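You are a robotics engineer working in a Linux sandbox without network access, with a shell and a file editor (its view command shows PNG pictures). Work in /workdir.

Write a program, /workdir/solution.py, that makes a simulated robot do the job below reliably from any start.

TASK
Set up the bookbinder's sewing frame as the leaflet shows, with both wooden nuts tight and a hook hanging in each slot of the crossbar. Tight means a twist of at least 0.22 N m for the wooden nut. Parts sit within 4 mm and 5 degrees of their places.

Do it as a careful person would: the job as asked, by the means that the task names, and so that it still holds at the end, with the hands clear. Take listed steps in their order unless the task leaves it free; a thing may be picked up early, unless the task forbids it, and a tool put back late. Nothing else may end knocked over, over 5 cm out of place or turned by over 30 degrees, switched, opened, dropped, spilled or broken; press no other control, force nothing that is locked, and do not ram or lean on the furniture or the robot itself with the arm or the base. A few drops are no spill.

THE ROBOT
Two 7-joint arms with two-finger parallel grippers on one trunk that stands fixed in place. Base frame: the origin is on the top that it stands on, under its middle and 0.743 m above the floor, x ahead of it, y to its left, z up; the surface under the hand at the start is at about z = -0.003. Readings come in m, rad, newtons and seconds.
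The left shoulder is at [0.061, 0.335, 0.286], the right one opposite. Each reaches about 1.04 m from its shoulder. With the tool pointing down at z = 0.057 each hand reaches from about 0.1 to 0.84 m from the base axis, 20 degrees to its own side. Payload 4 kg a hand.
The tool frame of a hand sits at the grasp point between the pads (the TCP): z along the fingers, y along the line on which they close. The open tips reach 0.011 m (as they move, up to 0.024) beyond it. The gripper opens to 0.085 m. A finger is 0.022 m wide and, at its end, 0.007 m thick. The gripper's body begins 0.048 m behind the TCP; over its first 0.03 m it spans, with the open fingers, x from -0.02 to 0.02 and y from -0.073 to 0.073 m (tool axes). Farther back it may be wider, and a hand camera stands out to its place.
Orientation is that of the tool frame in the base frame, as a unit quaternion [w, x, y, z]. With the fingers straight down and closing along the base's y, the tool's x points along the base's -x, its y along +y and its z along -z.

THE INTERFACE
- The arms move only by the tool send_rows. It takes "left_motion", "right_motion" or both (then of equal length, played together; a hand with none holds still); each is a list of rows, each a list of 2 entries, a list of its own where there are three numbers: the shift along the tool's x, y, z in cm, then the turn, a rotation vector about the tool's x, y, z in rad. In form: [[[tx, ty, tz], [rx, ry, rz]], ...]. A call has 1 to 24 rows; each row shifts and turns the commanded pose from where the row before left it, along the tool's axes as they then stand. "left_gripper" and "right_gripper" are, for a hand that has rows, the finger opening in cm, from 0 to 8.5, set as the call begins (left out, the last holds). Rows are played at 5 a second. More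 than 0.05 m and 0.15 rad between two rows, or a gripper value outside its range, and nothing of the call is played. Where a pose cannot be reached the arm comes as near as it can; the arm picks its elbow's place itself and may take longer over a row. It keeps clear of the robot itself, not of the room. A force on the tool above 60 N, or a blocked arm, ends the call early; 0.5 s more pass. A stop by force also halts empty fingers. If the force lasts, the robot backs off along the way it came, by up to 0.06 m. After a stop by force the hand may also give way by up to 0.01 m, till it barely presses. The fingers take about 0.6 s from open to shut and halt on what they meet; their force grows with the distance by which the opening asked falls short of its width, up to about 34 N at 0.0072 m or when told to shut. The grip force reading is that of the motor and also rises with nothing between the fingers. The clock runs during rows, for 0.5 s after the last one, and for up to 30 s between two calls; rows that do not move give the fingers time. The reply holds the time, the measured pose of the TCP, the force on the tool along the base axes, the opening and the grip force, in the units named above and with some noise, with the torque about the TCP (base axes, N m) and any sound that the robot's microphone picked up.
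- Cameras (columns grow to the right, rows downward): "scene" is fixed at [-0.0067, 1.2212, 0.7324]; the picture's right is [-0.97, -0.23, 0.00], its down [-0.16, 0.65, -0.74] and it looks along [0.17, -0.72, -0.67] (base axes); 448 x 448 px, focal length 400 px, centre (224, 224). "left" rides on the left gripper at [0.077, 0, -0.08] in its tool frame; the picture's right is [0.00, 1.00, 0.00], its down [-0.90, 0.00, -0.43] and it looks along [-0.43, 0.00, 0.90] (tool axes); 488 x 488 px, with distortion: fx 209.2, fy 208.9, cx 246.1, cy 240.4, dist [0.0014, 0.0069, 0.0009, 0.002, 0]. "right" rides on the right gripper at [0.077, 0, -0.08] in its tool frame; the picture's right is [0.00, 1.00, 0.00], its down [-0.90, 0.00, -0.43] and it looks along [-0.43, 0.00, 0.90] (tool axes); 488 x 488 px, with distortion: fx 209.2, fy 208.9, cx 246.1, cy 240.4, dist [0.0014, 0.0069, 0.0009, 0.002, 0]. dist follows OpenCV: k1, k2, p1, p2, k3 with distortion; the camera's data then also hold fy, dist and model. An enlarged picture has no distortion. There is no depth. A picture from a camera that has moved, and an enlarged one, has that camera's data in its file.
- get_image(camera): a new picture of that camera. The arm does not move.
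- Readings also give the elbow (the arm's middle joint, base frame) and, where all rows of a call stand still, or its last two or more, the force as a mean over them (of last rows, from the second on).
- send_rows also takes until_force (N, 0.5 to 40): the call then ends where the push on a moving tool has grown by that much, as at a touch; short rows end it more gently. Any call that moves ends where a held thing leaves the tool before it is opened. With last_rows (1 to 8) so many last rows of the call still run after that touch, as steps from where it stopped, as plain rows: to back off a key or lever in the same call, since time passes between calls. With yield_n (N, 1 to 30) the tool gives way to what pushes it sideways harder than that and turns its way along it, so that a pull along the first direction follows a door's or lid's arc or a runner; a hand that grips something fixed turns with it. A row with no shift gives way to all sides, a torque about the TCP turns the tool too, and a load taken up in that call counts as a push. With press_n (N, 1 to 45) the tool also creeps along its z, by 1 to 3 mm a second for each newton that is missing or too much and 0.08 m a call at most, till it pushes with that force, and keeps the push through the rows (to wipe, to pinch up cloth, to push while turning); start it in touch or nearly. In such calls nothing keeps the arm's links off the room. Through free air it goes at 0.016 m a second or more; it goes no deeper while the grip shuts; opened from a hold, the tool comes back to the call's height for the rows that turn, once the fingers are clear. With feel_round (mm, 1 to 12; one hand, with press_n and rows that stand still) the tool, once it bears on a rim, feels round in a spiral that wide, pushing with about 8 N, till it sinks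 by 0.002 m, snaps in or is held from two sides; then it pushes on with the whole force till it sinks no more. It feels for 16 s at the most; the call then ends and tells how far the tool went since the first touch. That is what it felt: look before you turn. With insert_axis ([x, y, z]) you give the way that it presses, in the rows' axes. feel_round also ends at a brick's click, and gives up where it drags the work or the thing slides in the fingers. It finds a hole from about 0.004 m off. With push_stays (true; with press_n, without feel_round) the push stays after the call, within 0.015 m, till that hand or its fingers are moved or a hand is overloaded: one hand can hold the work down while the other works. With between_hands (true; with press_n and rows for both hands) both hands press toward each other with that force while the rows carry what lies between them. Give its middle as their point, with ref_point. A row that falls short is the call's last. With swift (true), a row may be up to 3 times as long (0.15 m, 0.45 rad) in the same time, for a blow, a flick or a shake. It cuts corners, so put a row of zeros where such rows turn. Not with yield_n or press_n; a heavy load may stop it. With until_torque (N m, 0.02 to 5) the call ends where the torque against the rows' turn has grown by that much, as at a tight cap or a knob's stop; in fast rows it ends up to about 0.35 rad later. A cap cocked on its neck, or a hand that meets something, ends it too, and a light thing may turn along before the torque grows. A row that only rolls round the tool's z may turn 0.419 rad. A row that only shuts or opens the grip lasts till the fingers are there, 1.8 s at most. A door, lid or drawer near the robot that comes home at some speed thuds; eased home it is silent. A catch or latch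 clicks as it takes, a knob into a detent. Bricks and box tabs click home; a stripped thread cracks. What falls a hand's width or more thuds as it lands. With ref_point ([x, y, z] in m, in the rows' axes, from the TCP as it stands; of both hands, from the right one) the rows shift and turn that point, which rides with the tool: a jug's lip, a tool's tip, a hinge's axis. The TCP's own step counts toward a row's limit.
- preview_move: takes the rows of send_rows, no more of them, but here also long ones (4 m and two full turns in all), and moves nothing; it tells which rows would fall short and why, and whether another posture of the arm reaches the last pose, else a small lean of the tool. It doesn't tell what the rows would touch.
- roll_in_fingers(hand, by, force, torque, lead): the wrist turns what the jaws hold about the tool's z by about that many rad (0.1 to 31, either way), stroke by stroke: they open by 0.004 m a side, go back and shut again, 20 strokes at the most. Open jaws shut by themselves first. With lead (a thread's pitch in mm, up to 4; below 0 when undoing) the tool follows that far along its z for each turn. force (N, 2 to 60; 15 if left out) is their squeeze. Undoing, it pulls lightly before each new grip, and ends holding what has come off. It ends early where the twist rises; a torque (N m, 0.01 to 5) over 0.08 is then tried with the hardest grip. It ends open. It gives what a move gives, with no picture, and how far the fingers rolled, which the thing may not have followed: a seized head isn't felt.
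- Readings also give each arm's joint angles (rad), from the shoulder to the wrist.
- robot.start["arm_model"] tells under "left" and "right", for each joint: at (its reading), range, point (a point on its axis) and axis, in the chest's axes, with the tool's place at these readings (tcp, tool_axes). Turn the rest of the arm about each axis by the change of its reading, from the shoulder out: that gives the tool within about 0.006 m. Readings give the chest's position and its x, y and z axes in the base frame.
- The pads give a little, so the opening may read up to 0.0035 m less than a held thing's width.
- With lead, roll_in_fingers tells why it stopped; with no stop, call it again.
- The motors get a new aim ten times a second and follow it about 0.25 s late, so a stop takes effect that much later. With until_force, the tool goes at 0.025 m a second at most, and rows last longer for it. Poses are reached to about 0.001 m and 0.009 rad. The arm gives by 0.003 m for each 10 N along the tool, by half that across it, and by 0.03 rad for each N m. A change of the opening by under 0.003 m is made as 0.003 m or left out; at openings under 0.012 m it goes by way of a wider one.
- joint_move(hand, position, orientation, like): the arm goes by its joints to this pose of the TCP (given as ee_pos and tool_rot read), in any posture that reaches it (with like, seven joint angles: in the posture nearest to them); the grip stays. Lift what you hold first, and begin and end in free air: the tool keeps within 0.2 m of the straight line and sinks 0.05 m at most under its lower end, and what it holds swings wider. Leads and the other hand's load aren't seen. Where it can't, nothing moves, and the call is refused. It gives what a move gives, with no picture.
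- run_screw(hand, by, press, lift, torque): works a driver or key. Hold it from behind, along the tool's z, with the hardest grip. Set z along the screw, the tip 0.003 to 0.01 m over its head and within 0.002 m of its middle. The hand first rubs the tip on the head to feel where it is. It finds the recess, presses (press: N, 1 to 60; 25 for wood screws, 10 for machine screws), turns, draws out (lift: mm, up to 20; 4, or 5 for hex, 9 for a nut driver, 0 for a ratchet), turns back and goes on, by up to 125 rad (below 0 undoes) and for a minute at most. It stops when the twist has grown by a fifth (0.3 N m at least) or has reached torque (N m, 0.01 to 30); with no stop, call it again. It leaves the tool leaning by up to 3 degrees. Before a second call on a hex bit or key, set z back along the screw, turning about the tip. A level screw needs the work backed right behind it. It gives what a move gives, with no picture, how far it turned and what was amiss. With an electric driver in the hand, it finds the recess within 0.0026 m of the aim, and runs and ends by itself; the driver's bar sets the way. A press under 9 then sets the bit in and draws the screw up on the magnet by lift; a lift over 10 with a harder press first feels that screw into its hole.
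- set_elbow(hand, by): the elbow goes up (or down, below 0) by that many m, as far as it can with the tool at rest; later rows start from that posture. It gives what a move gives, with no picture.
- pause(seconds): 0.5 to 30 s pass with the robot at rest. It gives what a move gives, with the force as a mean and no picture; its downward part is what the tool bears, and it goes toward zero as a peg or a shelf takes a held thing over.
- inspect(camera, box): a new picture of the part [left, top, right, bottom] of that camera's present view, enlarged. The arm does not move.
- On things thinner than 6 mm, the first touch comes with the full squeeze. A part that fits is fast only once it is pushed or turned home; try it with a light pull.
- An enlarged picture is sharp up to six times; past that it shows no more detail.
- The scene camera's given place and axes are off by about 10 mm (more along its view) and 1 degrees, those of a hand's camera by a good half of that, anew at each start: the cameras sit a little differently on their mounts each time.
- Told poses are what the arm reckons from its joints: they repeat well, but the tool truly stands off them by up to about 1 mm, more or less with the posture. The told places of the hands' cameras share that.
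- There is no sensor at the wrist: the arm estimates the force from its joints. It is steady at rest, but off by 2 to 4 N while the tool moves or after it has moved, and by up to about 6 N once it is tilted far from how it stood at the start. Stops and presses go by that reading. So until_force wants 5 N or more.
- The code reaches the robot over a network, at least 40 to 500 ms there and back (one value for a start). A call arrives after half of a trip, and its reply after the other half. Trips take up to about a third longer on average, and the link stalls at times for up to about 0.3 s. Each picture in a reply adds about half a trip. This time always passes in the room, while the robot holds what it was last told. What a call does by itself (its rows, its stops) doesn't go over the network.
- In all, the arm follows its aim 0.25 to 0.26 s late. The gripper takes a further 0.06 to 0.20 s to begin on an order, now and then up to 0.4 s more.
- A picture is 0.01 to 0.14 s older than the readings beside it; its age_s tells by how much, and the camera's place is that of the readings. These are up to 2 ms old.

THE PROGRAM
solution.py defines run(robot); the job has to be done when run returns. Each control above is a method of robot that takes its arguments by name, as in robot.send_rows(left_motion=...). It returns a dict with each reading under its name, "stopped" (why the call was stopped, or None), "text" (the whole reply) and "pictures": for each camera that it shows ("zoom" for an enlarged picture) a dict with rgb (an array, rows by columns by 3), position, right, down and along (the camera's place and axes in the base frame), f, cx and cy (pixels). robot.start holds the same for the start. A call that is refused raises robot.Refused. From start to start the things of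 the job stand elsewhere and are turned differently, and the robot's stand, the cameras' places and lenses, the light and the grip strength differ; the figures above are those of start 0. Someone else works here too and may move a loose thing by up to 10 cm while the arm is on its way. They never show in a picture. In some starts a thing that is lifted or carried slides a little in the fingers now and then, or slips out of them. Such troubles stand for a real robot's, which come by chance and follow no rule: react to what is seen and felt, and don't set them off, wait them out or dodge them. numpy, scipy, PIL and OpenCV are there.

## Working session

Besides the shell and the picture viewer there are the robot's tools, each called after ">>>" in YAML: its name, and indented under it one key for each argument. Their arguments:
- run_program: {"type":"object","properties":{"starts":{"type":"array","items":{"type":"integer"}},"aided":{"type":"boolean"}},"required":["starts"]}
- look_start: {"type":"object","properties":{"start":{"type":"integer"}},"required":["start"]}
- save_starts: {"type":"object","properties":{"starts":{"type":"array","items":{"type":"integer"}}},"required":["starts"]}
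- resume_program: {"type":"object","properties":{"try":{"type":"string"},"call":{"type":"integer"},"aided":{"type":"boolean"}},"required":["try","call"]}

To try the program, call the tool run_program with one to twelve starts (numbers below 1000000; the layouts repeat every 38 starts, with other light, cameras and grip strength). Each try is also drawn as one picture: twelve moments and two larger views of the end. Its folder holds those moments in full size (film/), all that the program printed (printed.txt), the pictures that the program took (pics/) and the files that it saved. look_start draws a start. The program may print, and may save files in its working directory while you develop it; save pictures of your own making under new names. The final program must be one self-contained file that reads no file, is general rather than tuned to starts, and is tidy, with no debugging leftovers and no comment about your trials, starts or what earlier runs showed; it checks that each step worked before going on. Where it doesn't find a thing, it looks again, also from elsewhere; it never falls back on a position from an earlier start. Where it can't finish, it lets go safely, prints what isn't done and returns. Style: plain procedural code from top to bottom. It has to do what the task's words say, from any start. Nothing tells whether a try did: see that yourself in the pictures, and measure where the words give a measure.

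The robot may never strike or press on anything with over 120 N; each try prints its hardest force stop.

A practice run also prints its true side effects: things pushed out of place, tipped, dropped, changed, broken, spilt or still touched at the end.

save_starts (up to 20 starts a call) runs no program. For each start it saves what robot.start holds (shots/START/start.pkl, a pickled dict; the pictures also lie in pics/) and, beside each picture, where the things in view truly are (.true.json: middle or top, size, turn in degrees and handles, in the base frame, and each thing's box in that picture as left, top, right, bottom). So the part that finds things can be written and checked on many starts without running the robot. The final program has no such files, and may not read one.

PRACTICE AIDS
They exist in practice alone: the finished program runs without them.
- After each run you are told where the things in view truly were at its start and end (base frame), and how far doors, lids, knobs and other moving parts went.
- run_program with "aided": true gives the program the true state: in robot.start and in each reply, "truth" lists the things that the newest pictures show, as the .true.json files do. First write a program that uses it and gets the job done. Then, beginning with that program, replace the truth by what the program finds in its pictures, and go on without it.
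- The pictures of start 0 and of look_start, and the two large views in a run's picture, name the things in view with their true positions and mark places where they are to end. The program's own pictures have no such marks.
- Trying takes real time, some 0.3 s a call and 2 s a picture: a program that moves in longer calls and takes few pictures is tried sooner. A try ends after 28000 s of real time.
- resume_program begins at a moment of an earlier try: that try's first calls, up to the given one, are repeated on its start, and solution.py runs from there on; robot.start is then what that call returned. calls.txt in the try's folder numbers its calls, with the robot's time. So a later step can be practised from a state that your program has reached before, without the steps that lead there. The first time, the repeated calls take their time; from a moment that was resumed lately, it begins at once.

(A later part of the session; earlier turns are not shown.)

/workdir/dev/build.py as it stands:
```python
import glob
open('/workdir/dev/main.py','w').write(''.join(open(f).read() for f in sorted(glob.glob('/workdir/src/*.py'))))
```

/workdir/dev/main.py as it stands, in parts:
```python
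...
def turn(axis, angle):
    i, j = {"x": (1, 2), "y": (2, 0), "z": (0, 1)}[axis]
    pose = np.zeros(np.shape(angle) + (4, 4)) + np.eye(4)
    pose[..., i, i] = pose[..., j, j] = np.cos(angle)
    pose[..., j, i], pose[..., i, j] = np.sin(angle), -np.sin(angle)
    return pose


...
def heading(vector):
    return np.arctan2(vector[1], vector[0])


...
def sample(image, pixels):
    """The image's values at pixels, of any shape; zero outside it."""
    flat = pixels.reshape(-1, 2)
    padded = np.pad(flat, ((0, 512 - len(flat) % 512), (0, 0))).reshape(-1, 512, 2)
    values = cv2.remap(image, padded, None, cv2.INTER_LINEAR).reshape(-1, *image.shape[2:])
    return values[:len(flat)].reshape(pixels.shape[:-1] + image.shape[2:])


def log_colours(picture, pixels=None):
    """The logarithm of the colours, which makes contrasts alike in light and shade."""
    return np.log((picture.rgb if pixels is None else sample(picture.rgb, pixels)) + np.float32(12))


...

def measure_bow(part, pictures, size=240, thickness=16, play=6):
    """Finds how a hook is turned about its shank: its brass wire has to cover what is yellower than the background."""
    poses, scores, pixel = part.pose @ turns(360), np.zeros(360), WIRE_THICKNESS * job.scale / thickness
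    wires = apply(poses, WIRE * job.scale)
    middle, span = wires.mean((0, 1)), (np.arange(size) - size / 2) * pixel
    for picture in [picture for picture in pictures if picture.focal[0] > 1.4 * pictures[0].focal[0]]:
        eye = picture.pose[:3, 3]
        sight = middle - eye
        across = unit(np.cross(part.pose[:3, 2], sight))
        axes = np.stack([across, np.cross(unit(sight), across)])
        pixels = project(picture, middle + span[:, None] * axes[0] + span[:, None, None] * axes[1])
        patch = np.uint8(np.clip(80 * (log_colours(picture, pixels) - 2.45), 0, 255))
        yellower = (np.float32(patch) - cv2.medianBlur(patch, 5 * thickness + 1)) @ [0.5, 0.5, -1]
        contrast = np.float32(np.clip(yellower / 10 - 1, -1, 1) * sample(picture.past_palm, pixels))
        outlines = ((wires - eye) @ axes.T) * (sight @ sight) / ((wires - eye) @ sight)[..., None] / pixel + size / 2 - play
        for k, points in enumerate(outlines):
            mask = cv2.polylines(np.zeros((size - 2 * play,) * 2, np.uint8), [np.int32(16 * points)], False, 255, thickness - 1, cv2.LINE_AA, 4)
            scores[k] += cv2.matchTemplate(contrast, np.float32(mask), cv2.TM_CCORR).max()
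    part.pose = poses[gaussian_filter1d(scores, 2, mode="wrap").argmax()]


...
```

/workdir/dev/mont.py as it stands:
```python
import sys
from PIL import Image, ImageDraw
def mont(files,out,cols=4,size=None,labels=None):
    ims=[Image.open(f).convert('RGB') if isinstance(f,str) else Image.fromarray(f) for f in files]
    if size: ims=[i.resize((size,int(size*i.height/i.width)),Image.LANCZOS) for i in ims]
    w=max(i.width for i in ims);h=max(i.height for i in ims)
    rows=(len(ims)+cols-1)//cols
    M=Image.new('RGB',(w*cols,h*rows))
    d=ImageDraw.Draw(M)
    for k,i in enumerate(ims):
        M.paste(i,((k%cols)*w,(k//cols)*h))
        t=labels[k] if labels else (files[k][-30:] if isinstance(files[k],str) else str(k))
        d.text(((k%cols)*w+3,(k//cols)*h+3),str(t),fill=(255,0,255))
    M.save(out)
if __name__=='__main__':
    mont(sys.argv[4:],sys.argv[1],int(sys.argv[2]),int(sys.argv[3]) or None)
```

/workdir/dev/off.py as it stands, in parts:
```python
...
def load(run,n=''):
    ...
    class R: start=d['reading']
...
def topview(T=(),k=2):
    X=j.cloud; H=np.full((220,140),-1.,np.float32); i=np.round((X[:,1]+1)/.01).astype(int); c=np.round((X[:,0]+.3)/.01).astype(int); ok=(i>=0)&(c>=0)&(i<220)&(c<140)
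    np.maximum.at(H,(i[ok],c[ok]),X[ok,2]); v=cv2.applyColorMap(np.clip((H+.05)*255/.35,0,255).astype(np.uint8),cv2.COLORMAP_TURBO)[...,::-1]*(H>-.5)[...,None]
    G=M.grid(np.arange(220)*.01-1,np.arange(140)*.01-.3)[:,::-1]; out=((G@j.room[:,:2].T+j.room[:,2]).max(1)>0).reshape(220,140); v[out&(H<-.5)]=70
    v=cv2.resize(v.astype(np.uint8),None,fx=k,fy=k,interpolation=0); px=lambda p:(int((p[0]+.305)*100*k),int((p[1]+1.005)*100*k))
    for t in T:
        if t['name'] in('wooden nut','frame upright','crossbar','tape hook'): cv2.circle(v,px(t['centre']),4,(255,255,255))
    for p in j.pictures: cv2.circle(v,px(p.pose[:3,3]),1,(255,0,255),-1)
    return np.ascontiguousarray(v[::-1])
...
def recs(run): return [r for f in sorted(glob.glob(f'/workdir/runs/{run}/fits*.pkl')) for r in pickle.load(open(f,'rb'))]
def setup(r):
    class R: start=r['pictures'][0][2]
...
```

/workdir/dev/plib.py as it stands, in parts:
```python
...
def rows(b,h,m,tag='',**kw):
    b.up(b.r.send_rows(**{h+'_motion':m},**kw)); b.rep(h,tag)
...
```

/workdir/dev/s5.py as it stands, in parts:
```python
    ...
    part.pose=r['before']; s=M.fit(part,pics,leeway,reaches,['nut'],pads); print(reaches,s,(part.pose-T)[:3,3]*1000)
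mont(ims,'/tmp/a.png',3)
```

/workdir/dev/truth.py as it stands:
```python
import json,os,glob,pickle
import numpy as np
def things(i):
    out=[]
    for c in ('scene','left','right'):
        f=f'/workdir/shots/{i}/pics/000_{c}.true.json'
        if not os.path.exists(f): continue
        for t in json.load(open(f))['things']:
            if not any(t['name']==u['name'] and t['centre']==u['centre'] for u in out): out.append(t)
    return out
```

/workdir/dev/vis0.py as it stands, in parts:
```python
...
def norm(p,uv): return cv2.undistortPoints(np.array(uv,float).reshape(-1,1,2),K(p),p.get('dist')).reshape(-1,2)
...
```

```bash
cd /workdir; cat $(ls -d runs/03*_start137 | tail -1)/exp.txt | sed -E 's/ t[0-9.]+//; s/ ff [0-9]+//; s/ +/ /g' | cut -c1-150
```

```text
still cmd 0.00 lag 0.0 Mz 0.19 F [1.5, 2.8, 1.6] w 37.6 nut 0 z 203 up 29 bed -67 -1.689 ["left joints allow a turn about the tool's z of: [5.585, -1.
open cmd 0.00 lag 0.0 Mz 0.09 F [1.9, -0.1, -0.9] w 54.0 nut 0 z 203 up 29 bed -67 -1.684 ["left joints allow a turn about the tool's z of: [5.585, -1
shut cmd 0.00 lag 0.0 Mz 0.08 F [1.9, 0.6, 0.4] w 37.6 nut 0 z 203 up 29 bed -67 -1.689 ["left joints allow a turn about the tool's z of: [5.585, -1.5
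turn cmd 4.84 lag -9.8 Mz 0.03 F [-0.7, 1.8, -0.1] w 37.2 nut 279 z 203 up 29 bed -67 2.391 ["left joints allow a turn about the tool's z of: [0.698, 
open cmd 4.84 lag -7.0 Mz -0.01 F [-0.4, 1.2, -0.1] w 54.0 nut 279 z 202 up 29 bed -67 2.391 ["left joints allow a turn about the tool's z of: [0.698,
back cmd 0.00 lag 4.0 Mz 0.05 F [1.6, 1.4, -0.1] w 54.0 nut 279 z 202 up 29 bed -67 -1.698 ["left joints allow a turn about the tool's z of: [5.585, -
shut cmd 0.00 lag -0.0 Mz 0.02 F [0.1, 3.3, 0.4] w 37.6 nut 279 z 202 up 29 bed -67 -1.691 ["left joints allow a turn about the tool's z of: [5.585, -
turn cmd 3.74 lag -6.3 Mz 0.14 F [0.0, 4.2, 0.9] w 37.2 nut 492 z 201 up 29 bed -67 1.401 ["left joints allow a turn about the tool's z of: [1.92, -5.
open cmd 3.74 lag -8.2 Mz 0.09 F [1.4, 1.1, 1.2] w 54.0 nut 492 z 201 up 29 bed -67 1.41 ["left joints allow a turn about the tool's z of: [1.92, -5.4
back cmd 0.00 lag -2.0 Mz 0.03 F [1.1, 0.3, 0.6] w 54.0 nut 492 z 201 up 29 bed -67 -1.688 ["left joints allow a turn about the tool's z of: [5.585, -
shut cmd 0.00 lag -0.0 Mz 0.03 F [0.4, 2.2, 0.3] w 37.6 nut 492 z 201 up 29 bed -67 -1.689 ["left joints allow a turn about the tool's z of: [5.585, -
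nudge cmd 0.07 lag -0.5 Mz 0.16 F [0.8, 2.9, 0.5] w 37.6 nut 496 z 201 up 29 bed -67 -1.63 ["left joints allow a turn about the tool's z of: [5.585, -
nudge cmd 0.14 lag 2.8 Mz 0.11 F [1.6, 0.9, 0.9] w 37.6 nut 499 z 201 up 29 bed -67 -1.576 ["left joints allow a turn about the tool's z of: [5.411, -
nudge cmd 0.21 lag -0.6 Mz 0.10 F [0.7, 0.1, 1.0] w 37.6 nut 504 z 201 up 29 bed -67 -1.515 ["left joints allow a turn about the tool's z of: [5.411, 
nudge cmd 0.28 lag 1.9 Mz 0.03 F [1.0, 1.9, 0.8] w 37.6 nut 508 z 201 up 29 bed -67 -1.459 ["left joints allow a turn about the tool's z of: [5.411, -
nudge cmd 0.35 lag 1.6 Mz 0.18 F [-0.2, 2.2, 0.5] w 37.6 nut 512 z 201 up 29 bed -67 -1.403 ["left joints allow a turn about the tool's z of: [5.236, 
nudge cmd 0.42 lag 0.7 Mz 0.14 F [-0.4, 2.1, -0.5] w 37.6 nut 514 z 201 up 29 bed -67 -1.349 ["left joints allow a turn about the tool's z of: [5.236,
open cmd 0.42 lag 0.7 Mz 0.15 F [-0.8, 0.5, -0.8] w 54.4 nut 514 z 201 up 29 bed -67 -1.335 ["left joints allow a turn about the tool's z of: [5.236, 
shut cmd 0.42 lag 0.7 Mz 0.13 F [-0.5, 0.7, -0.9] w 37.6 nut 514 z 201 up 29 bed -67 -1.337 ["left joints allow a turn about the tool's z of: [5.236, 
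nudge cmd 0.49 lag -0.8 Mz 0.26 F [-0.2, 1.6, 0.1] w 37.2 nut 515 z 201 up 29 bed -67 -1.278 ["left joints allow a turn about the tool's z of: [5.061,
nudge cmd 0.56 lag 9.1 Mz 0.43 F [-0.2, 4.2, -0.2] w 37.2 nut 517 z 201 up 29 bed -67 -1.232 ["left joints allow a turn about the tool's z of: [5.061,
nudge cmd 0.63 lag 10.0 Mz 0.54 F [1.3, 2.2, 1.0] w 36.7 nut 520 z 201 up 29 bed -67 -1.175 ["left joints allow a turn about the tool's z of: [5.061, 
nudge cmd 0.70 lag 16.4 Mz 0.63 F [0.9, 0.4, 1.0] w 36.7 nut 523 z 201 up 29 bed -67 -1.122 ["left joints allow a turn about the tool's z of: [4.887, 
nudge cmd 0.77 lag 19.4 Mz 0.77 F [0.6, 3.0, 1.8] w 37.2 nut 525 z 201 up 29 bed -67 -1.072 ["left joints allow a turn about the tool's z of: [4.887, 
nudge cmd 0.84 lag 16.9 Mz 0.67 F [1.2, 2.2, 1.5] w 37.6 nut 527 z 201 up 29 bed -67 -1.016 ["left joints allow a turn about the tool's z of: [4.712, 
open cmd 0.84 lag -1.9 Mz -0.02 F [0.6, 2.1, 1.8] w 54.4 nut 527 z 201 up 29 bed -67 -1.0 ["left joints allow a turn about the tool's z of: [4.712, -2
shut cmd 0.84 lag -1.9 Mz -0.04 F [1.0, 2.4, 2.0] w 37.6 nut 527 z 201 up 29 bed -67 -1.0 ["left joints allow a turn about the tool's z of: [4.712, -2
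nudge cmd 0.91 lag 12.5 Mz 0.59 F [0.5, 2.3, 1.7] w 38.0 nut 527 z 201 up 29 bed -67 -0.944 ["left joints allow a turn about the tool's z of: [4.712, 
nudge cmd 0.98 lag 11.4 Mz 0.43 F [-0.2, 1.6, 1.0] w 38.0 nut 527 z 201 up 29 bed -67 -0.89 ["left joints allow a turn about the tool's z of: [4.712, 
nudge cmd 1.05 lag 9.3 Mz 0.34 F [0.0, 1.5, 1.0] w 38.0 nut 527 z 201 up 29 bed -67 -0.833 ["left joints allow a turn about the tool's z of: [4.538, -
nudge cmd 1.12 lag 9.3 Mz 0.33 F [0.8, 0.8, 1.5] w 38.0 nut 527 z 201 up 29 bed -67 -0.777 ["left joints allow a turn about the tool's z of: [4.538, -
nudge cmd 1.19 lag -1.9 Mz 0.24 F [0.8, 0.7, 0.3] w 37.6 nut 527 z 201 up 29 bed -67 -0.716 ["left joints allow a turn about the tool's z of: [4.363, 
nudge cmd 1.26 lag 12.9 Mz 0.40 F [1.5, 1.2, 0.3] w 37.2 nut 527 z 201 up 29 bed -67 -0.67 ["left joints allow a turn about the tool's z of: [4.363, -
open cmd 1.26 lag -2.7 Mz 0.10 F [1.4, 0.8, 0.0] w 54.0 nut 527 z 201 up 29 bed -67 -0.66 ["left joints allow a turn about the tool's z of: [4.363, -2
shut cmd 1.26 lag -2.7 Mz 0.10 F [1.6, 1.0, 0.2] w 36.7 nut 527 z 201 up 29 bed -67 -0.66 ["left joints allow a turn about the tool's z of: [4.363, -2
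nudge cmd 1.33 lag 22.1 Mz 0.78 F [1.4, 0.7, 0.2] w 37.2 nut 527 z 201 up 29 bed -67 -0.625 ["left joints allow a turn about the tool's z of: [4.363, 
nudge cmd 1.40 lag 17.1 Mz 0.69 F [0.8, -0.1, -1.2] w 37.6 nut 528 z 201 up 29 bed -67 -0.565 ["left joints allow a turn about the tool's z of: [4.189
nudge cmd 1.47 lag 12.1 Mz 0.51 F [1.5, -0.4, -1.2] w 38.0 nut 528 z 201 up 29 bed -67 -0.497 ["left joints allow a turn about the tool's z of: [4.189
nudge cmd 1.54 lag 7.0 Mz 0.42 F [0.9, -1.6, -1.0] w 38.0 nut 528 z 201 up 29 bed -67 -0.442 ["left joints allow a turn about the tool's z of: [4.014,
nudge cmd 1.61 lag 10.2 Mz 0.33 F [0.2, -0.7, -1.1] w 38.0 nut 528 z 201 up 29 bed -67 -0.389 ["left joints allow a turn about the tool's z of: [4.014
nudge cmd 1.68 lag 4.6 Mz 0.15 F [0.4, -2.2, -1.0] w 38.0 nut 528 z 201 up 29 bed -67 -0.333 ["left joints allow a turn about the tool's z of: [4.014,
open cmd 1.68 lag -3.8 Mz 0.01 F [0.7, -0.4, -0.9] w 53.6 nut 528 z 201 up 29 bed -67 -0.325 ["left joints allow a turn about the tool's z of: [4.014,
shut cmd 1.68 lag -2.7 Mz -0.03 F [-0.4, 2.0, -0.7] w 37.6 nut 528 z 201 up 29 bed -67 -0.326 ["left joints allow a turn about the tool's z of: [4.014
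nudge cmd 1.75 lag -4.3 Mz 0.05 F [-0.5, 1.2, 0.1] w 37.2 nut 528 z 201 up 29 bed -67 -0.271 ["left joints allow a turn about the tool's z of: [3.84, 
nudge cmd 1.82 lag 15.3 Mz 0.48 F [0.0, -0.3, 0.8] w 36.7 nut 528 z 201 up 29 bed -67 -0.232 ["left joints allow a turn about the tool's z of: [3.84, 
nudge cmd 1.89 lag 18.0 Mz 0.71 F [1.1, 0.4, 0.3] w 37.2 nut 528 z 201 up 29 bed -67 -0.159 ["left joints allow a turn about the tool's z of: [3.665, 
nudge cmd 1.96 lag 13.6 Mz 0.52 F [1.2, 0.8, -1.1] w 38.0 nut 528 z 201 up 29 bed -67 -0.103 ["left joints allow a turn about the tool's z of: [3.665,
nudge cmd 2.03 lag 13.8 Mz 0.38 F [-0.4, 2.4, -0.2] w 38.0 nut 528 z 201 up 29 bed -67 -0.049 ["left joints allow a turn about the tool's z of: [3.665
nudge cmd 2.10 lag 13.1 Mz 0.27 F [0.0, 1.4, -0.6] w 38.0 nut 528 z 201 up 29 bed -67 0.005 ["left joints allow a turn about the tool's z of: [3.491, 
open cmd 2.10 lag -4.7 Mz -0.01 F [1.3, 1.7, -1.0] w 54.0 nut 528 z 201 up 29 bed -67 0.019 ["left joints allow a turn about the tool's z of: [3.491, 
shut cmd 2.10 lag -4.7 Mz -0.05 F [0.2, 4.0, -1.4] w 38.0 nut 528 z 201 up 29 bed -67 0.019 ["left joints allow a turn about the tool's z of: [3.491, 
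nudge cmd 2.17 lag 10.7 Mz 0.23 F [0.1, 2.7, -1.7] w 38.0 nut 528 z 201 up 29 bed -67 0.058 ["left joints allow a turn about the tool's z of: [3.491, 
nudge cmd 2.24 lag 5.3 Mz 0.28 F [-1.6, 2.3, -0.5] w 37.6 nut 528 z 201 up 29 bed -67 0.12 ["left joints allow a turn about the tool's z of: [3.316, -
nudge cmd 2.31 lag 7.6 Mz 0.44 F [-1.2, 2.8, -0.9] w 37.2 nut 528 z 201 up 29 bed -67 0.175 ["left joints allow a turn about the tool's z of: [3.316, 
nudge cmd 2.38 lag 25.1 Mz 0.80 F [-2.1, 1.8, -0.3] w 37.2 nut 528 z 201 up 29 bed -67 0.215 ["left joints allow a turn about the tool's z of: [3.316,
nudge cmd 2.45 lag 18.5 Mz 0.84 F [-2.1, 3.8, -0.5] w 37.6 nut 528 z 201 up 29 bed -67 0.279 ["left joints allow a turn about the tool's z of: [3.142,
nudge cmd 2.52 lag 20.6 Mz 0.73 F [-2.9, 3.2, 0.0] w 38.0 nut 528 z 201 up 29 bed -67 0.332 ["left joints allow a turn about the tool's z of: [3.142, 
open cmd 2.52 lag 20.6 Mz 0.22 F [0.0, 0.6, -0.3] w 54.0 nut 528 z 201 up 29 bed -67 0.332 ["left joints allow a turn about the tool's z of: [3.142, -
shut cmd 2.52 lag 20.6 Mz 0.42 F [-0.2, 0.7, -0.2] w 38.0 nut 528 z 201 up 29 bed -67 0.332 ["left joints allow a turn about the tool's z of: [3.142, 
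nudge cmd 2.59 lag 6.6 Mz 0.33 F [0.1, 2.3, 0.2] w 38.0 nut 528 z 201 up 29 bed -67 0.401 ["left joints allow a turn about the tool's z of: [2.967, -4
nudge cmd 2.66 lag 7.9 Mz 0.23 F [-1.3, 1.6, 0.8] w 38.0 nut 528 z 201 up 29 bed -67 0.457 ["left joints allow a turn about the tool's z of: [2.967, -
nudge cmd 2.73 lag 7.2 Mz 0.21 F [-0.4, 3.9, 0.2] w 38.0 nut 528 z 201 up 29 bed -67 0.513 ["left joints allow a turn about the tool's z of: [2.967, -
nudge cmd 2.80 lag -3.1 Mz 0.12 F [0.3, 4.9, -0.7] w 37.2 nut 528 z 201 up 29 bed -67 0.581 ["left joints allow a turn about the tool's z of: [2.793, 
nudge cmd 2.87 lag 14.8 Mz 0.51 F [-0.1, 5.0, -0.1] w 36.7 nut 528 z 201 up 29 bed -67 0.623 ["left joints allow a turn about the tool's z of: [2.793,
nudge cmd 2.94 lag 18.8 Mz 0.72 F [0.1, 3.4, 0.5] w 37.2 nut 528 z 201 up 29 bed -67 0.681 ["left joints allow a turn about the tool's z of: [2.618, -
open cmd 2.94 lag 0.8 Mz 0.04 F [0.6, 0.8, -0.7] w 54.4 nut 528 z 201 up 29 bed -67 0.691 ["left joints allow a turn about the tool's z of: [2.618, -4
shut cmd 2.94 lag 2.8 Mz 0.31 F [0.1, 3.3, -0.7] w 37.6 nut 528 z 201 up 29 bed -67 0.689 ["left joints allow a turn about the tool's z of: [2.618, -4
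open cmd 2.94 lag -5.2 Mz 0.04 F [0.3, 0.8, -0.7] w 54.4 nut 528 z 201 up 29 bed -67 0.695 ["left joints allow a turn about the tool's z of: [2.618, -
still cmd 2.94 lag -5.2 Mz 0.08 F [0.5, 0.5, -0.8] w 54.4 nut 528 z 201 up 29 bed -67 0.695 ["left joints allow a turn about the tool's z of: [2.618, 
still cmd 2.94 lag -5.2 Mz 0.04 F [0.5, 0.6, -0.7] w 54.4 nut 528 z 201 up 29 bed -67 0.695 ["left joints allow a turn about the tool's z of: [2.618, 
still cmd 2.94 lag -5.2 Mz 0.05 F [0.7, 0.7, -1.1] w 54.4 nut 528 z 201 up 29 bed -67 0.695 ["left joints allow a turn about the tool's z of: [2.618, 
```

```bash
cd /workdir; grep -l "until_torque': 3" runs/*/log.txt; grep -h -o -i -E "'[^']*(crack|thud|click|sound|heard)[^']*'" runs/*/log.txt | sed -E 's/[0-9.]+/N/g' | sort | uniq -c; cat > dev/t1.py <<'E'
import glob,re,numpy as np,pickle
np.set_printoptions(precision=1,suppress=True,linewidth=200,legacy='1.25')
D={'nut':[],'hook':[]}; F=[]
for f in sorted(glob.glob('/workdir/runs/03[012]*/log.txt')):
    on=0
    for l in open(f):
        if '> ' in l: on='look_at crossbar' in l
        m=re.search(r'rest (nut|hook) sup \S+ moved \[([^]]*)\]',l)
        if on and m: D[m[1]].append(np.hypot(*np.array(m[2].split(),float)[:2]))
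    for g in sorted(glob.glob(f.replace('log.txt','fits0[01]*.pkl'))):
        r=pickle.load(open(g,'rb'))[0]
        if r['tag']=='held': h,d,rd=r['pictures'][0]; F.append((rd[h+'_finger_force'],f.split('/')[3][9:])); break
for k,v in D.items(): print(k,len(v),np.sort(v)[-14:])
print(sorted(F))
E
python dev/t1.py
```

```text
runs/029_start15/log.txt
     74 'heard: thud'
      2 'heard: thud, thud'
nut 56 [2.1 2.1 2.3 2.4 2.4 2.4 2.4 2.6 2.8 3.  3.  3.1 3.5 5.8]
hook 78 [1.2 1.3 1.4 1.4 1.5 1.6 1.7 1.9 2.  2.  2.1 3.  3.7 6.2]
[(19.8, '122'), (20.7, '2'), (22.8, '138'), (22.9, '124'), (23.4, '141'), (24.0, '13'), (24.7, '128'), (25.1, '128'), (25.4, '131'), (25.9, '134'), (27.2, '5'), (27.6, '3'), (27.7, '140'), (28.7, '136'), (28.9, '150'), (33.3, '142'), (33.4, '0'), (33.5, '1'), (35.1, '120'), (35.5, '123'), (35.6, '137'), (36.6, '125'), (37.4, '126'), (38.6, '144'), (39.8, '121'), (39.8, '121'), (42.9, '130'), (44.3, '139')]
```

```bash
cd /workdir; grep -n -B14 -A3 "does not go in" runs/032_start140/log.txt | grep -v "send_" | sed -E 's/ moved \[[^]]*\]//; s/ +/ /g' | cut -c1-150 | head -30;  grep -n -B14 "does not go in" runs/032_start144/log.txt | sed -E 's/ moved \[[^]]*\]//; s/ +/ /g' | cut -c1-250 | head -34
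```

```text
271-1006.0 rest hook sup 0.95 at [178. 12. 52.] err [-0.4 0.4 0.8] yaw -0.2 tilt 0.0/0
273-1010.1 < pick_up left tilt -0
274-1010.1 > put_down left hook
275-1021.3 held hook sup 0.92 at [389. 265. 296.] err [-1. 0.1 0.7] yaw 1.8 tilt 1.7/0
276-1021.3 base crossbar sup 0.77 at [321. 270. 200.] err [ 0. -0.1 2.1] yaw -0.3 tilt 0.0/0
277-1038.5 held hook sup 0.86 at [390. 264. 296.] err [ 1.6 -1.5 1. ] yaw 131.8 tilt 4.2/2
278-1038.5 base crossbar sup 0.75 at [319. 271. 201.] err [-2.4 1.2 3.4] yaw -0.0 tilt 0.0/0
279-1054.1 held hook sup 0.90 at [388. 266. 298.] err [-0.3 -0.1 1.6] yaw 1.2 tilt 3.3/3
280-1054.1 base crossbar sup 0.77 at [320. 270. 200.] err [-0.8 0.3 2.2] yaw -0.2 tilt 0.0/0
281-1068.6 held hook sup 0.90 at [388. 265. 297.] err [ 0.5 -0.9 1.6] yaw -9.4 tilt 2.9/1
282-1068.6 base crossbar sup 0.76 at [319. 271. 200.] err [-2.2 0.8 2.2] yaw -0.1 tilt 0.0/0
283:1068.6 !! put_down the hook does not go in state 0
285-1074.1 > put_down left hook
286-1079.7 held hook sup 0.89 at [385. 266. 295.] err [ 0.1 -0.8 1.3] yaw -1.1 tilt 1.4/2
258-1023.4 send_ l {'until_force': 7} p [0.0824, 0.1859, 0.0901] F [2.0, 0.2, 2.6] M [-0.37, 0.37, 0.17] w 0.0356 
259-1024.6 rest hook sup 0.93 at [ 83. 190. 44.] err [ 1.5 0.7 -1.4] yaw 0.2 tilt 0.0/0
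260-1026.3 send_ l {'left_gripper': 0} p [0.0823, 0.1856, 0.0904] F [1.1, -1.0, 3.2] M [-0.22, 0.23, 0.11] w 0.0176 
261-1029.0 < pick_up left tilt -17
262-1029.0 > put_down left hook
263-1044.5 held hook sup 0.94 at [446. 364. 265.] err [ 1.3 -0.6 -0.8] yaw -1.0 tilt 0.9/0
264-1044.5 base crossbar sup 0.88 at [484. 319. 176.] err [ 0.4 0.1 -0. ] yaw 0.2 tilt 0.0/0
265-1062.5 held hook sup 0.87 at [446. 366. 266.] err [-0.7 0.7 -0.7] yaw 179.2 tilt 0.7/1
266-1062.5 base crossbar sup 0.72 at [484. 319. 175.] err [ 0.1 -0.1 -1.1] yaw 0.1 tilt 0.0/0
267-1062.5 REFUSED joint_move it found no way there; nothing [-0.39, 0.1, 0.0, 1.79, -0.22, 1.03, -2.38]
268-1081.0 held hook sup 0.91 at [447. 365. 265.] err [ 1.5 -0.5 -0.5] yaw -0.9 tilt 1.2/0
269-1081.0 base crossbar sup 0.90 at [485. 319. 176.] err [ 0.5 -0.4 0.3] yaw 0.2 tilt 0.0/0
270-1098.7 held hook sup 0.86 at [446. 364. 266.] err [-0.7 1.3 -0.6] yaw 179.2 tilt 0.9/1
271-1098.7 base crossbar sup 0.82 at [485. 319. 176.] err [ 0.9 -0.2 0.1] yaw 0.3 tilt 0.0/0
272:1098.7 !! put_down the hook does not go in state 0
273-1104.8 send_ r {'right_gripper': 8.5} p [0.3319, -0.2038, 0.4195] F [0.9, -0.9, 0.8] M [-0.03, 0.29, 0.26] w 0.0851 
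274-1104.8 > put_down left hook
275-1118.7 held hook sup 0.98 at [447. 366. 267.] err [ 1.2 -0.4 0.1] yaw -0.9 tilt 0.5/1
276-1118.7 base crossbar sup 0.81 at [486. 318. 175.] err [ 1.6 -0.7 -1.4] yaw 0.2 tilt 0.0/0
277-1136.5 held hook sup 0.84 at [449. 365. 265.] err [-0.5 0.8 -0.1] yaw 179.5 tilt 1.8/1
278-1136.5 base crossbar sup 0.70 at [485. 319. 176.] err [0.9 0.2 0.3] yaw 0.3 tilt 0.0/0
279-1136.5 REFUSED joint_move it found no way there; nothing [-0.4, 0.09, 0.0, 1.8, -0.24, 1.02, -2.36]
280-1154.8 held hook sup 0.96 at [448. 366. 266.] err [ 2.5 -0.3 -0.5] yaw -1.8 tilt 3.3/1
281-1154.8 base crossbar sup 0.89 at [485. 319. 176.] err [ 0.7 -0.5 0.1] yaw 0.2 tilt 0.0/0
282-1172.2 held hook sup 0.85 at [448. 365. 264.] err [-0.7 0.8 -0.2] yaw 179.3 tilt 3.3/2
283-1172.2 base crossbar sup 0.80 at [485. 319. 176.] err [ 0.5 -0. -0.4] yaw 0.0 tilt 0.0/0
284:1172.2 !! put_down the hook does not go in state 1
```

```bash
cd /workdir/dev; cat > t4.py <<'E'
from off import *
import inspect
src=inspect.getsource(M.measure_bow).replace("        outlines =","        DBG.append((np.uint8(np.clip(np.exp(log_colours(picture, pixels))-8,0,255)),contrast))\n        outlines =")+"    return scores\n"
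M.DBG=[]; exec(src.replace('def measure_bow','def bow_dbg'),vars(M))
ims=[]
for run,t in (('032_start144',1062.5),('032_start140',1038.5),('032_start140',1068.6),('032_start144',1044.5)):
    r=[r for r in recs(run) if r['tag']=='held' and abs(r['pictures'][-1][2]['time']-t)<2][0]
    part,pics=setup(r); part.pose=r['after']; M.DBG.clear(); s=M.bow_dbg(part,pics)/255/1000
    print(run,t,len(M.DBG),np.round(s[::15],1))
    row=[np.hstack([a,np.uint8(np.dstack([c*127+128]*3))]) for a,c in M.DBG]; ims.append(np.hstack((row+[row[0]*0]*4)[:3]))
cv2.imwrite('/tmp/a.png',np.vstack(ims)[...,::-1])
E
python t4.py
```

```text
032_start144 1062.5 4 [ 6.4  4.4  3.5  3.1  1.6  0.2 -0.8 -0.9 -0.7 -0.1  1.5  3.5  6.4  4.6  3.5  3.1  2.2  1.2  0.9  0.7  1.   2.   3.3  4.8]
032_start140 1038.5 4 [ 4.2  3.4  3.5  2.8  1.5  0.3 -0.7 -1.2 -1.3 -0.9  0.3  2.   3.6  3.5  3.9  3.5  2.6  2.   1.3  0.8  0.6  0.9  1.9  3.3]
032_start140 1068.6 4 [ 4.6  3.9  2.7  1.9  1.2  0.8  0.8  1.2  2.6  3.8  3.7  3.5  3.8  2.5  0.8 -0.2 -1.  -1.4 -1.2 -0.5  1.1  2.9  3.7  3.9]
032_start144 1044.5 4 [ 8.6  5.9  3.8  3.8  4.   2.8  2.   1.7  1.6  2.   2.9  4.8  6.5  4.4  3.2  3.4  2.6  1.2  0.2 -0.3 -0.2  0.5  2.3  5.4]
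```

View /tmp/a.png

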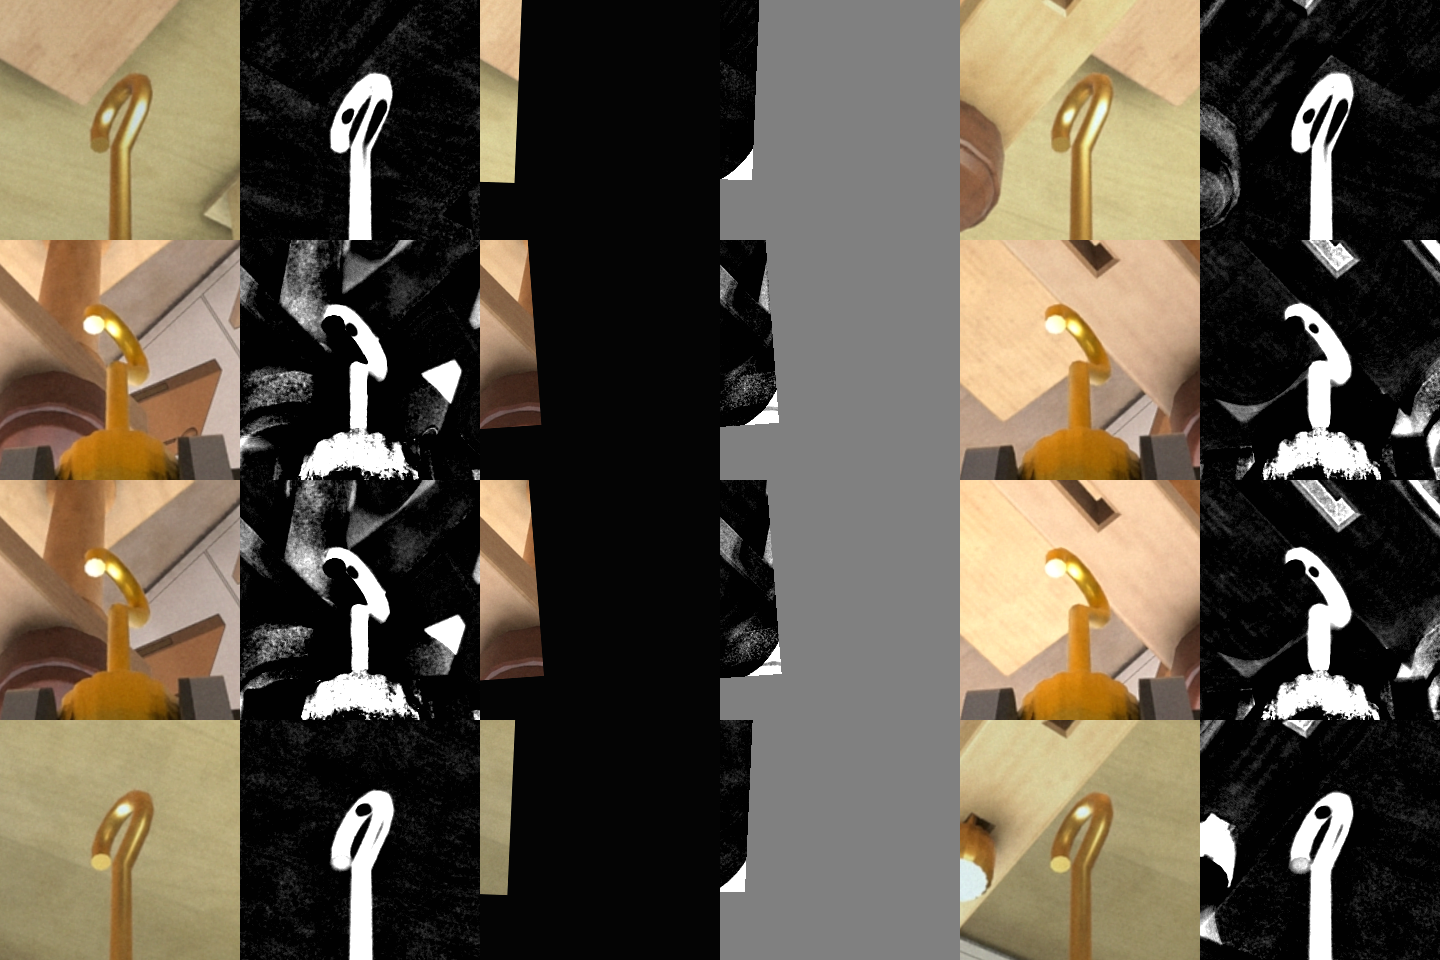

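```bash
cd /workdir/dev; cat > t5.py <<'E'
from off import *
import inspect
src=inspect.getsource(M.measure_bow)
i=src.index("        for k, points"); src=src[:i]+"        if sample(picture.past_palm, pixels)[60:180,60:180].any(): DBG.append((patch,np.uint8(sample(picture.past_palm, pixels)),np.int32(16*outlines)))\n"
M.DBG=[]; exec(src.replace('def measure_bow','def bow_dbg'),vars(M)); C=[]
for d in sorted(glob.glob('/workdir/runs/03[012]_*')):
    run=d.split('/')[-1]
    for r in recs(run):
        if r['kind']=='hook' and r['tag'] in('held','side') and r['pictures']:
            ts=[t for t in r['truth'] if t['name']=='tape hook' and np.linalg.norm(np.subtract(t['centre'],r['after'][:3,3]))<.03 and t['tilt']<8]
            if not ts: continue
            part,pics=setup(r); P=r['after']; part.pose=P@M.turn('z',np.radians(ts[0]['yaw'])-M.heading(P[:3,0])); M.DBG.clear(); M.bow_dbg(part,pics)
            C.append((run[:4]+run[9:],r['tag'],r['pictures'][-1][2]['time'],list(M.DBG)))
pickle.dump(C,open('/workdir/runs/bowcache.pkl','wb')); print(len(C))
E
python t5.py; cat > t6.py <<'E'
import pickle,cv2,numpy as np,sys
from scipy.ndimage import gaussian_filter1d
cv2.setNumThreads(1)
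C=pickle.load(open('/workdir/runs/bowcache.pkl','rb'))
disk=lambda n:cv2.getStructuringElement(cv2.MORPH_ELLIPSE,(n,n))
def variants(patch):
    d=np.float32(patch)-cv2.medianBlur(patch,81); y=np.float32(d@[.5,.5,-1]); g=d[...,1]
    th=np.float32(cv2.morphologyEx(patch[...,1],cv2.MORPH_TOPHAT,disk(25)))
    near=cv2.dilate(cv2.blur(y,(5,5)),disk(17)); cl=cv2.morphologyEx(cv2.blur(y,(3,3)),cv2.MORPH_CLOSE,disk(25))
    white=np.float32(patch[...,1])
    return dict(old=y,green=np.maximum(y,g),tophat=np.maximum(y,np.minimum(g,th)),tophat2=np.maximum(y,1.5*np.minimum(g,th)),near=np.maximum(y,np.minimum(g,near)),close=np.maximum(y,np.minimum(1.5*g,cl)),
                white=np.maximum(y,np.minimum(1.5*g,white-225)),sum=y+np.maximum(np.minimum(g,th),0))
def ev(c):
    S={}
    for patch,free,outl in c[3]:
        V={k:np.float32(np.clip(v/10-1,-1,1)*free) for k,v in variants(patch).items()}
        masks=np.stack([cv2.polylines(np.zeros((228,228),np.uint8),[p],False,255,15,cv2.LINE_AA,4) for p in outl]).reshape(360,-1); use=masks.any(0); masks=np.float32(masks[:,use])/255
        for k,v in V.items():
            W=np.lib.stride_tricks.sliding_window_view(v,(228,228)).reshape(169,-1)[:,use]
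            S[k]=S.get(k,0)+(masks@W.T).max(1)
    return {k:gaussian_filter1d(s,2,mode='wrap') for k,s in S.items()}
from multiprocessing import Pool
C=[c for c in C if c[3]]; R=Pool(2).map(ev,C); a=(np.arange(360)+180)%360-180
for tag,f in (('held',''),('side','031'),('side','032')):
  for k in R[0]:
    I=[i for i,c in enumerate(C) if c[1]==tag and c[0].startswith(f)]; e=np.array([a[R[i][k].argmax()] for i in I]); m=np.array([1-R[i][k][abs(a)>30].max()/R[i][k][abs(a)<=30].max() for i in I])
    print(tag,f,'%-8s'%k,len(e),'rms %.2f'%np.sqrt((e[abs(e)<20]**2).mean()),np.sort(abs(e))[-8:],'margin',np.sort(m)[[0,1,2,4,8,len(m)//2]].round(2))
E
time python t6.py
```

```text
259
held  old      166 rms 2.03 [ 45 132 133 179 179 179 179 179] margin [-0.3  -0.12 -0.05 -0.02  0.01  0.22]
held  green    166 rms 1.39 [169 173 174 175 175 178 179 179] margin [-0.8  -0.36 -0.1  -0.08 -0.    0.19]
held  tophat   166 rms 1.32 [167 172 174 175 176 178 179 179] margin [-0.55 -0.36 -0.1  -0.07 -0.    0.19]
held  tophat2  166 rms 1.43 [174 175 175 176 178 179 179 179] margin [-0.61 -0.36 -0.11 -0.1  -0.03  0.18]
held  near     166 rms 1.35 [  6 127 167 169 175 178 179 179] margin [-0.71 -0.09 -0.07 -0.07  0.01  0.2 ]
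held  close    166 rms 2.26 [  5   6   7  10  19  45 161 174] margin [-0.3  -0.06 -0.03  0.02  0.1   0.2 ]
held  white    166 rms 1.44 [  3   5   6   6   8  45 133 176] margin [-0.3  -0.14 -0.05  0.03  0.11  0.21]
held  sum      166 rms 1.90 [  7  14 133 134 174 174 179 180] margin [-0.37 -0.11 -0.1  -0.05  0.04  0.2 ]
side 031 old      32 rms 0.92 [1 1 1 1 2 2 2 3] margin [0.23 0.29 0.29 0.29 0.33 0.36]
side 031 green    32 rms 1.02 [1 1 1 1 1 2 2 3] margin [0.15 0.15 0.2  0.21 0.22 0.27]
side 031 tophat   32 rms 1.00 [1 1 1 1 1 2 2 3] margin [0.15 0.15 0.2  0.23 0.25 0.29]
side 031 tophat2  32 rms 1.05 [1 1 1 1 2 2 2 3] margin [0.14 0.15 0.17 0.21 0.23 0.27]
side 031 near     32 rms 0.97 [1 1 1 1 1 1 2 3] margin [0.2  0.2  0.21 0.23 0.25 0.28]
side 031 close    32 rms 0.85 [1 1 1 1 2 2 2 2] margin [0.23 0.26 0.26 0.28 0.31 0.33]
side 031 white    32 rms 0.73 [1 1 1 1 1 1 2 2] margin [0.24 0.29 0.29 0.29 0.32 0.34]
side 031 sum      32 rms 0.94 [1 1 1 1 1 2 2 3] margin [0.21 0.21 0.22 0.25 0.28 0.31]
side 032 old      46 rms 0.82 [1 1 1 1 1 1 2 2] margin [0.24 0.26 0.27 0.28 0.3  0.33]
side 032 green    46 rms 0.99 [1 1 2 2 2 2 2 2] margin [0.08 0.11 0.13 0.14 0.18 0.28]
side 032 tophat   46 rms 0.93 [1 1 1 2 2 2 2 2] margin [0.17 0.19 0.19 0.21 0.23 0.29]
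side 032 tophat2  46 rms 0.97 [1 1 1 2 2 2 2 2] margin [0.16 0.16 0.17 0.18 0.21 0.27]
side 032 near     46 rms 0.97 [1 1 1 2 2 2 2 2] margin [0.15 0.17 0.18 0.21 0.23 0.29]
side 032 close    46 rms 0.83 [1 1 1 1 1 1 2 2] margin [0.23 0.24 0.24 0.26 0.28 0.33]
side 032 white    46 rms 0.83 [1 1 1 1 1 1 2 2] margin [0.24 0.25 0.26 0.28 0.3  0.34]
side 032 sum      46 rms 0.92 [1 1 1 1 2 2 2 2] margin [0.22 0.23 0.23 0.24 0.26 0.3 ]
real	1m0.627s
user	1m53.666s
sys	0m5.956s
```

```bash
cd /workdir/dev; cat >> t6.py <<'E'
if len(sys.argv)>1:
    ks=sys.argv[1:]; m=np.array([min(1-r[k][abs(a)>8].max()/r[k][abs(a)<=8].max() for k in ks) for r in R]); rows=[]
    for i in np.argsort(m)[:8]:
        print(C[i][:3],[a[R[i][k].argmax()] for k in ks],m[i].round(2))
        patch,free,outl=C[i][3][-1]; im=np.uint8(np.clip(np.exp(patch/80+2.45)-8,0,255)); cv2.polylines(im,[outl[0]+96],False,(0,0,255),1,cv2.LINE_AA,4)
        rows.append(np.hstack([im]+[np.uint8(np.dstack([np.clip(variants(patch)[k]/10-1,-1,1)*free*127+128]*3)) for k in ks]))
    cv2.imwrite('/tmp/a.png',np.hstack([np.vstack(rows[:4]),np.vstack(rows[4:])])[...,::-1])
E
python t6.py close white | tail -8
```

```text
('032_144', 'held', 943.2) [np.int64(-45), np.int64(-45)] -6.11
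('031_130', 'held', 1306.9) [np.int64(-161), np.int64(-133)] -0.45
('032_140', 'held', 1038.5) [np.int64(-19), np.int64(-2)] -0.05
('030_13', 'held', 1299.3) [np.int64(174), np.int64(176)] -0.05
('032_140', 'held', 1068.6) [np.int64(-10), np.int64(0)] -0.0
('030_5', 'held', 2272.0) [np.int64(-6), np.int64(-8)] 0.0
('032_144', 'held', 1329.0) [np.int64(7), np.int64(6)] 0.0
('030_1', 'held', 1557.5) [np.int64(4), np.int64(1)] 0.01
```

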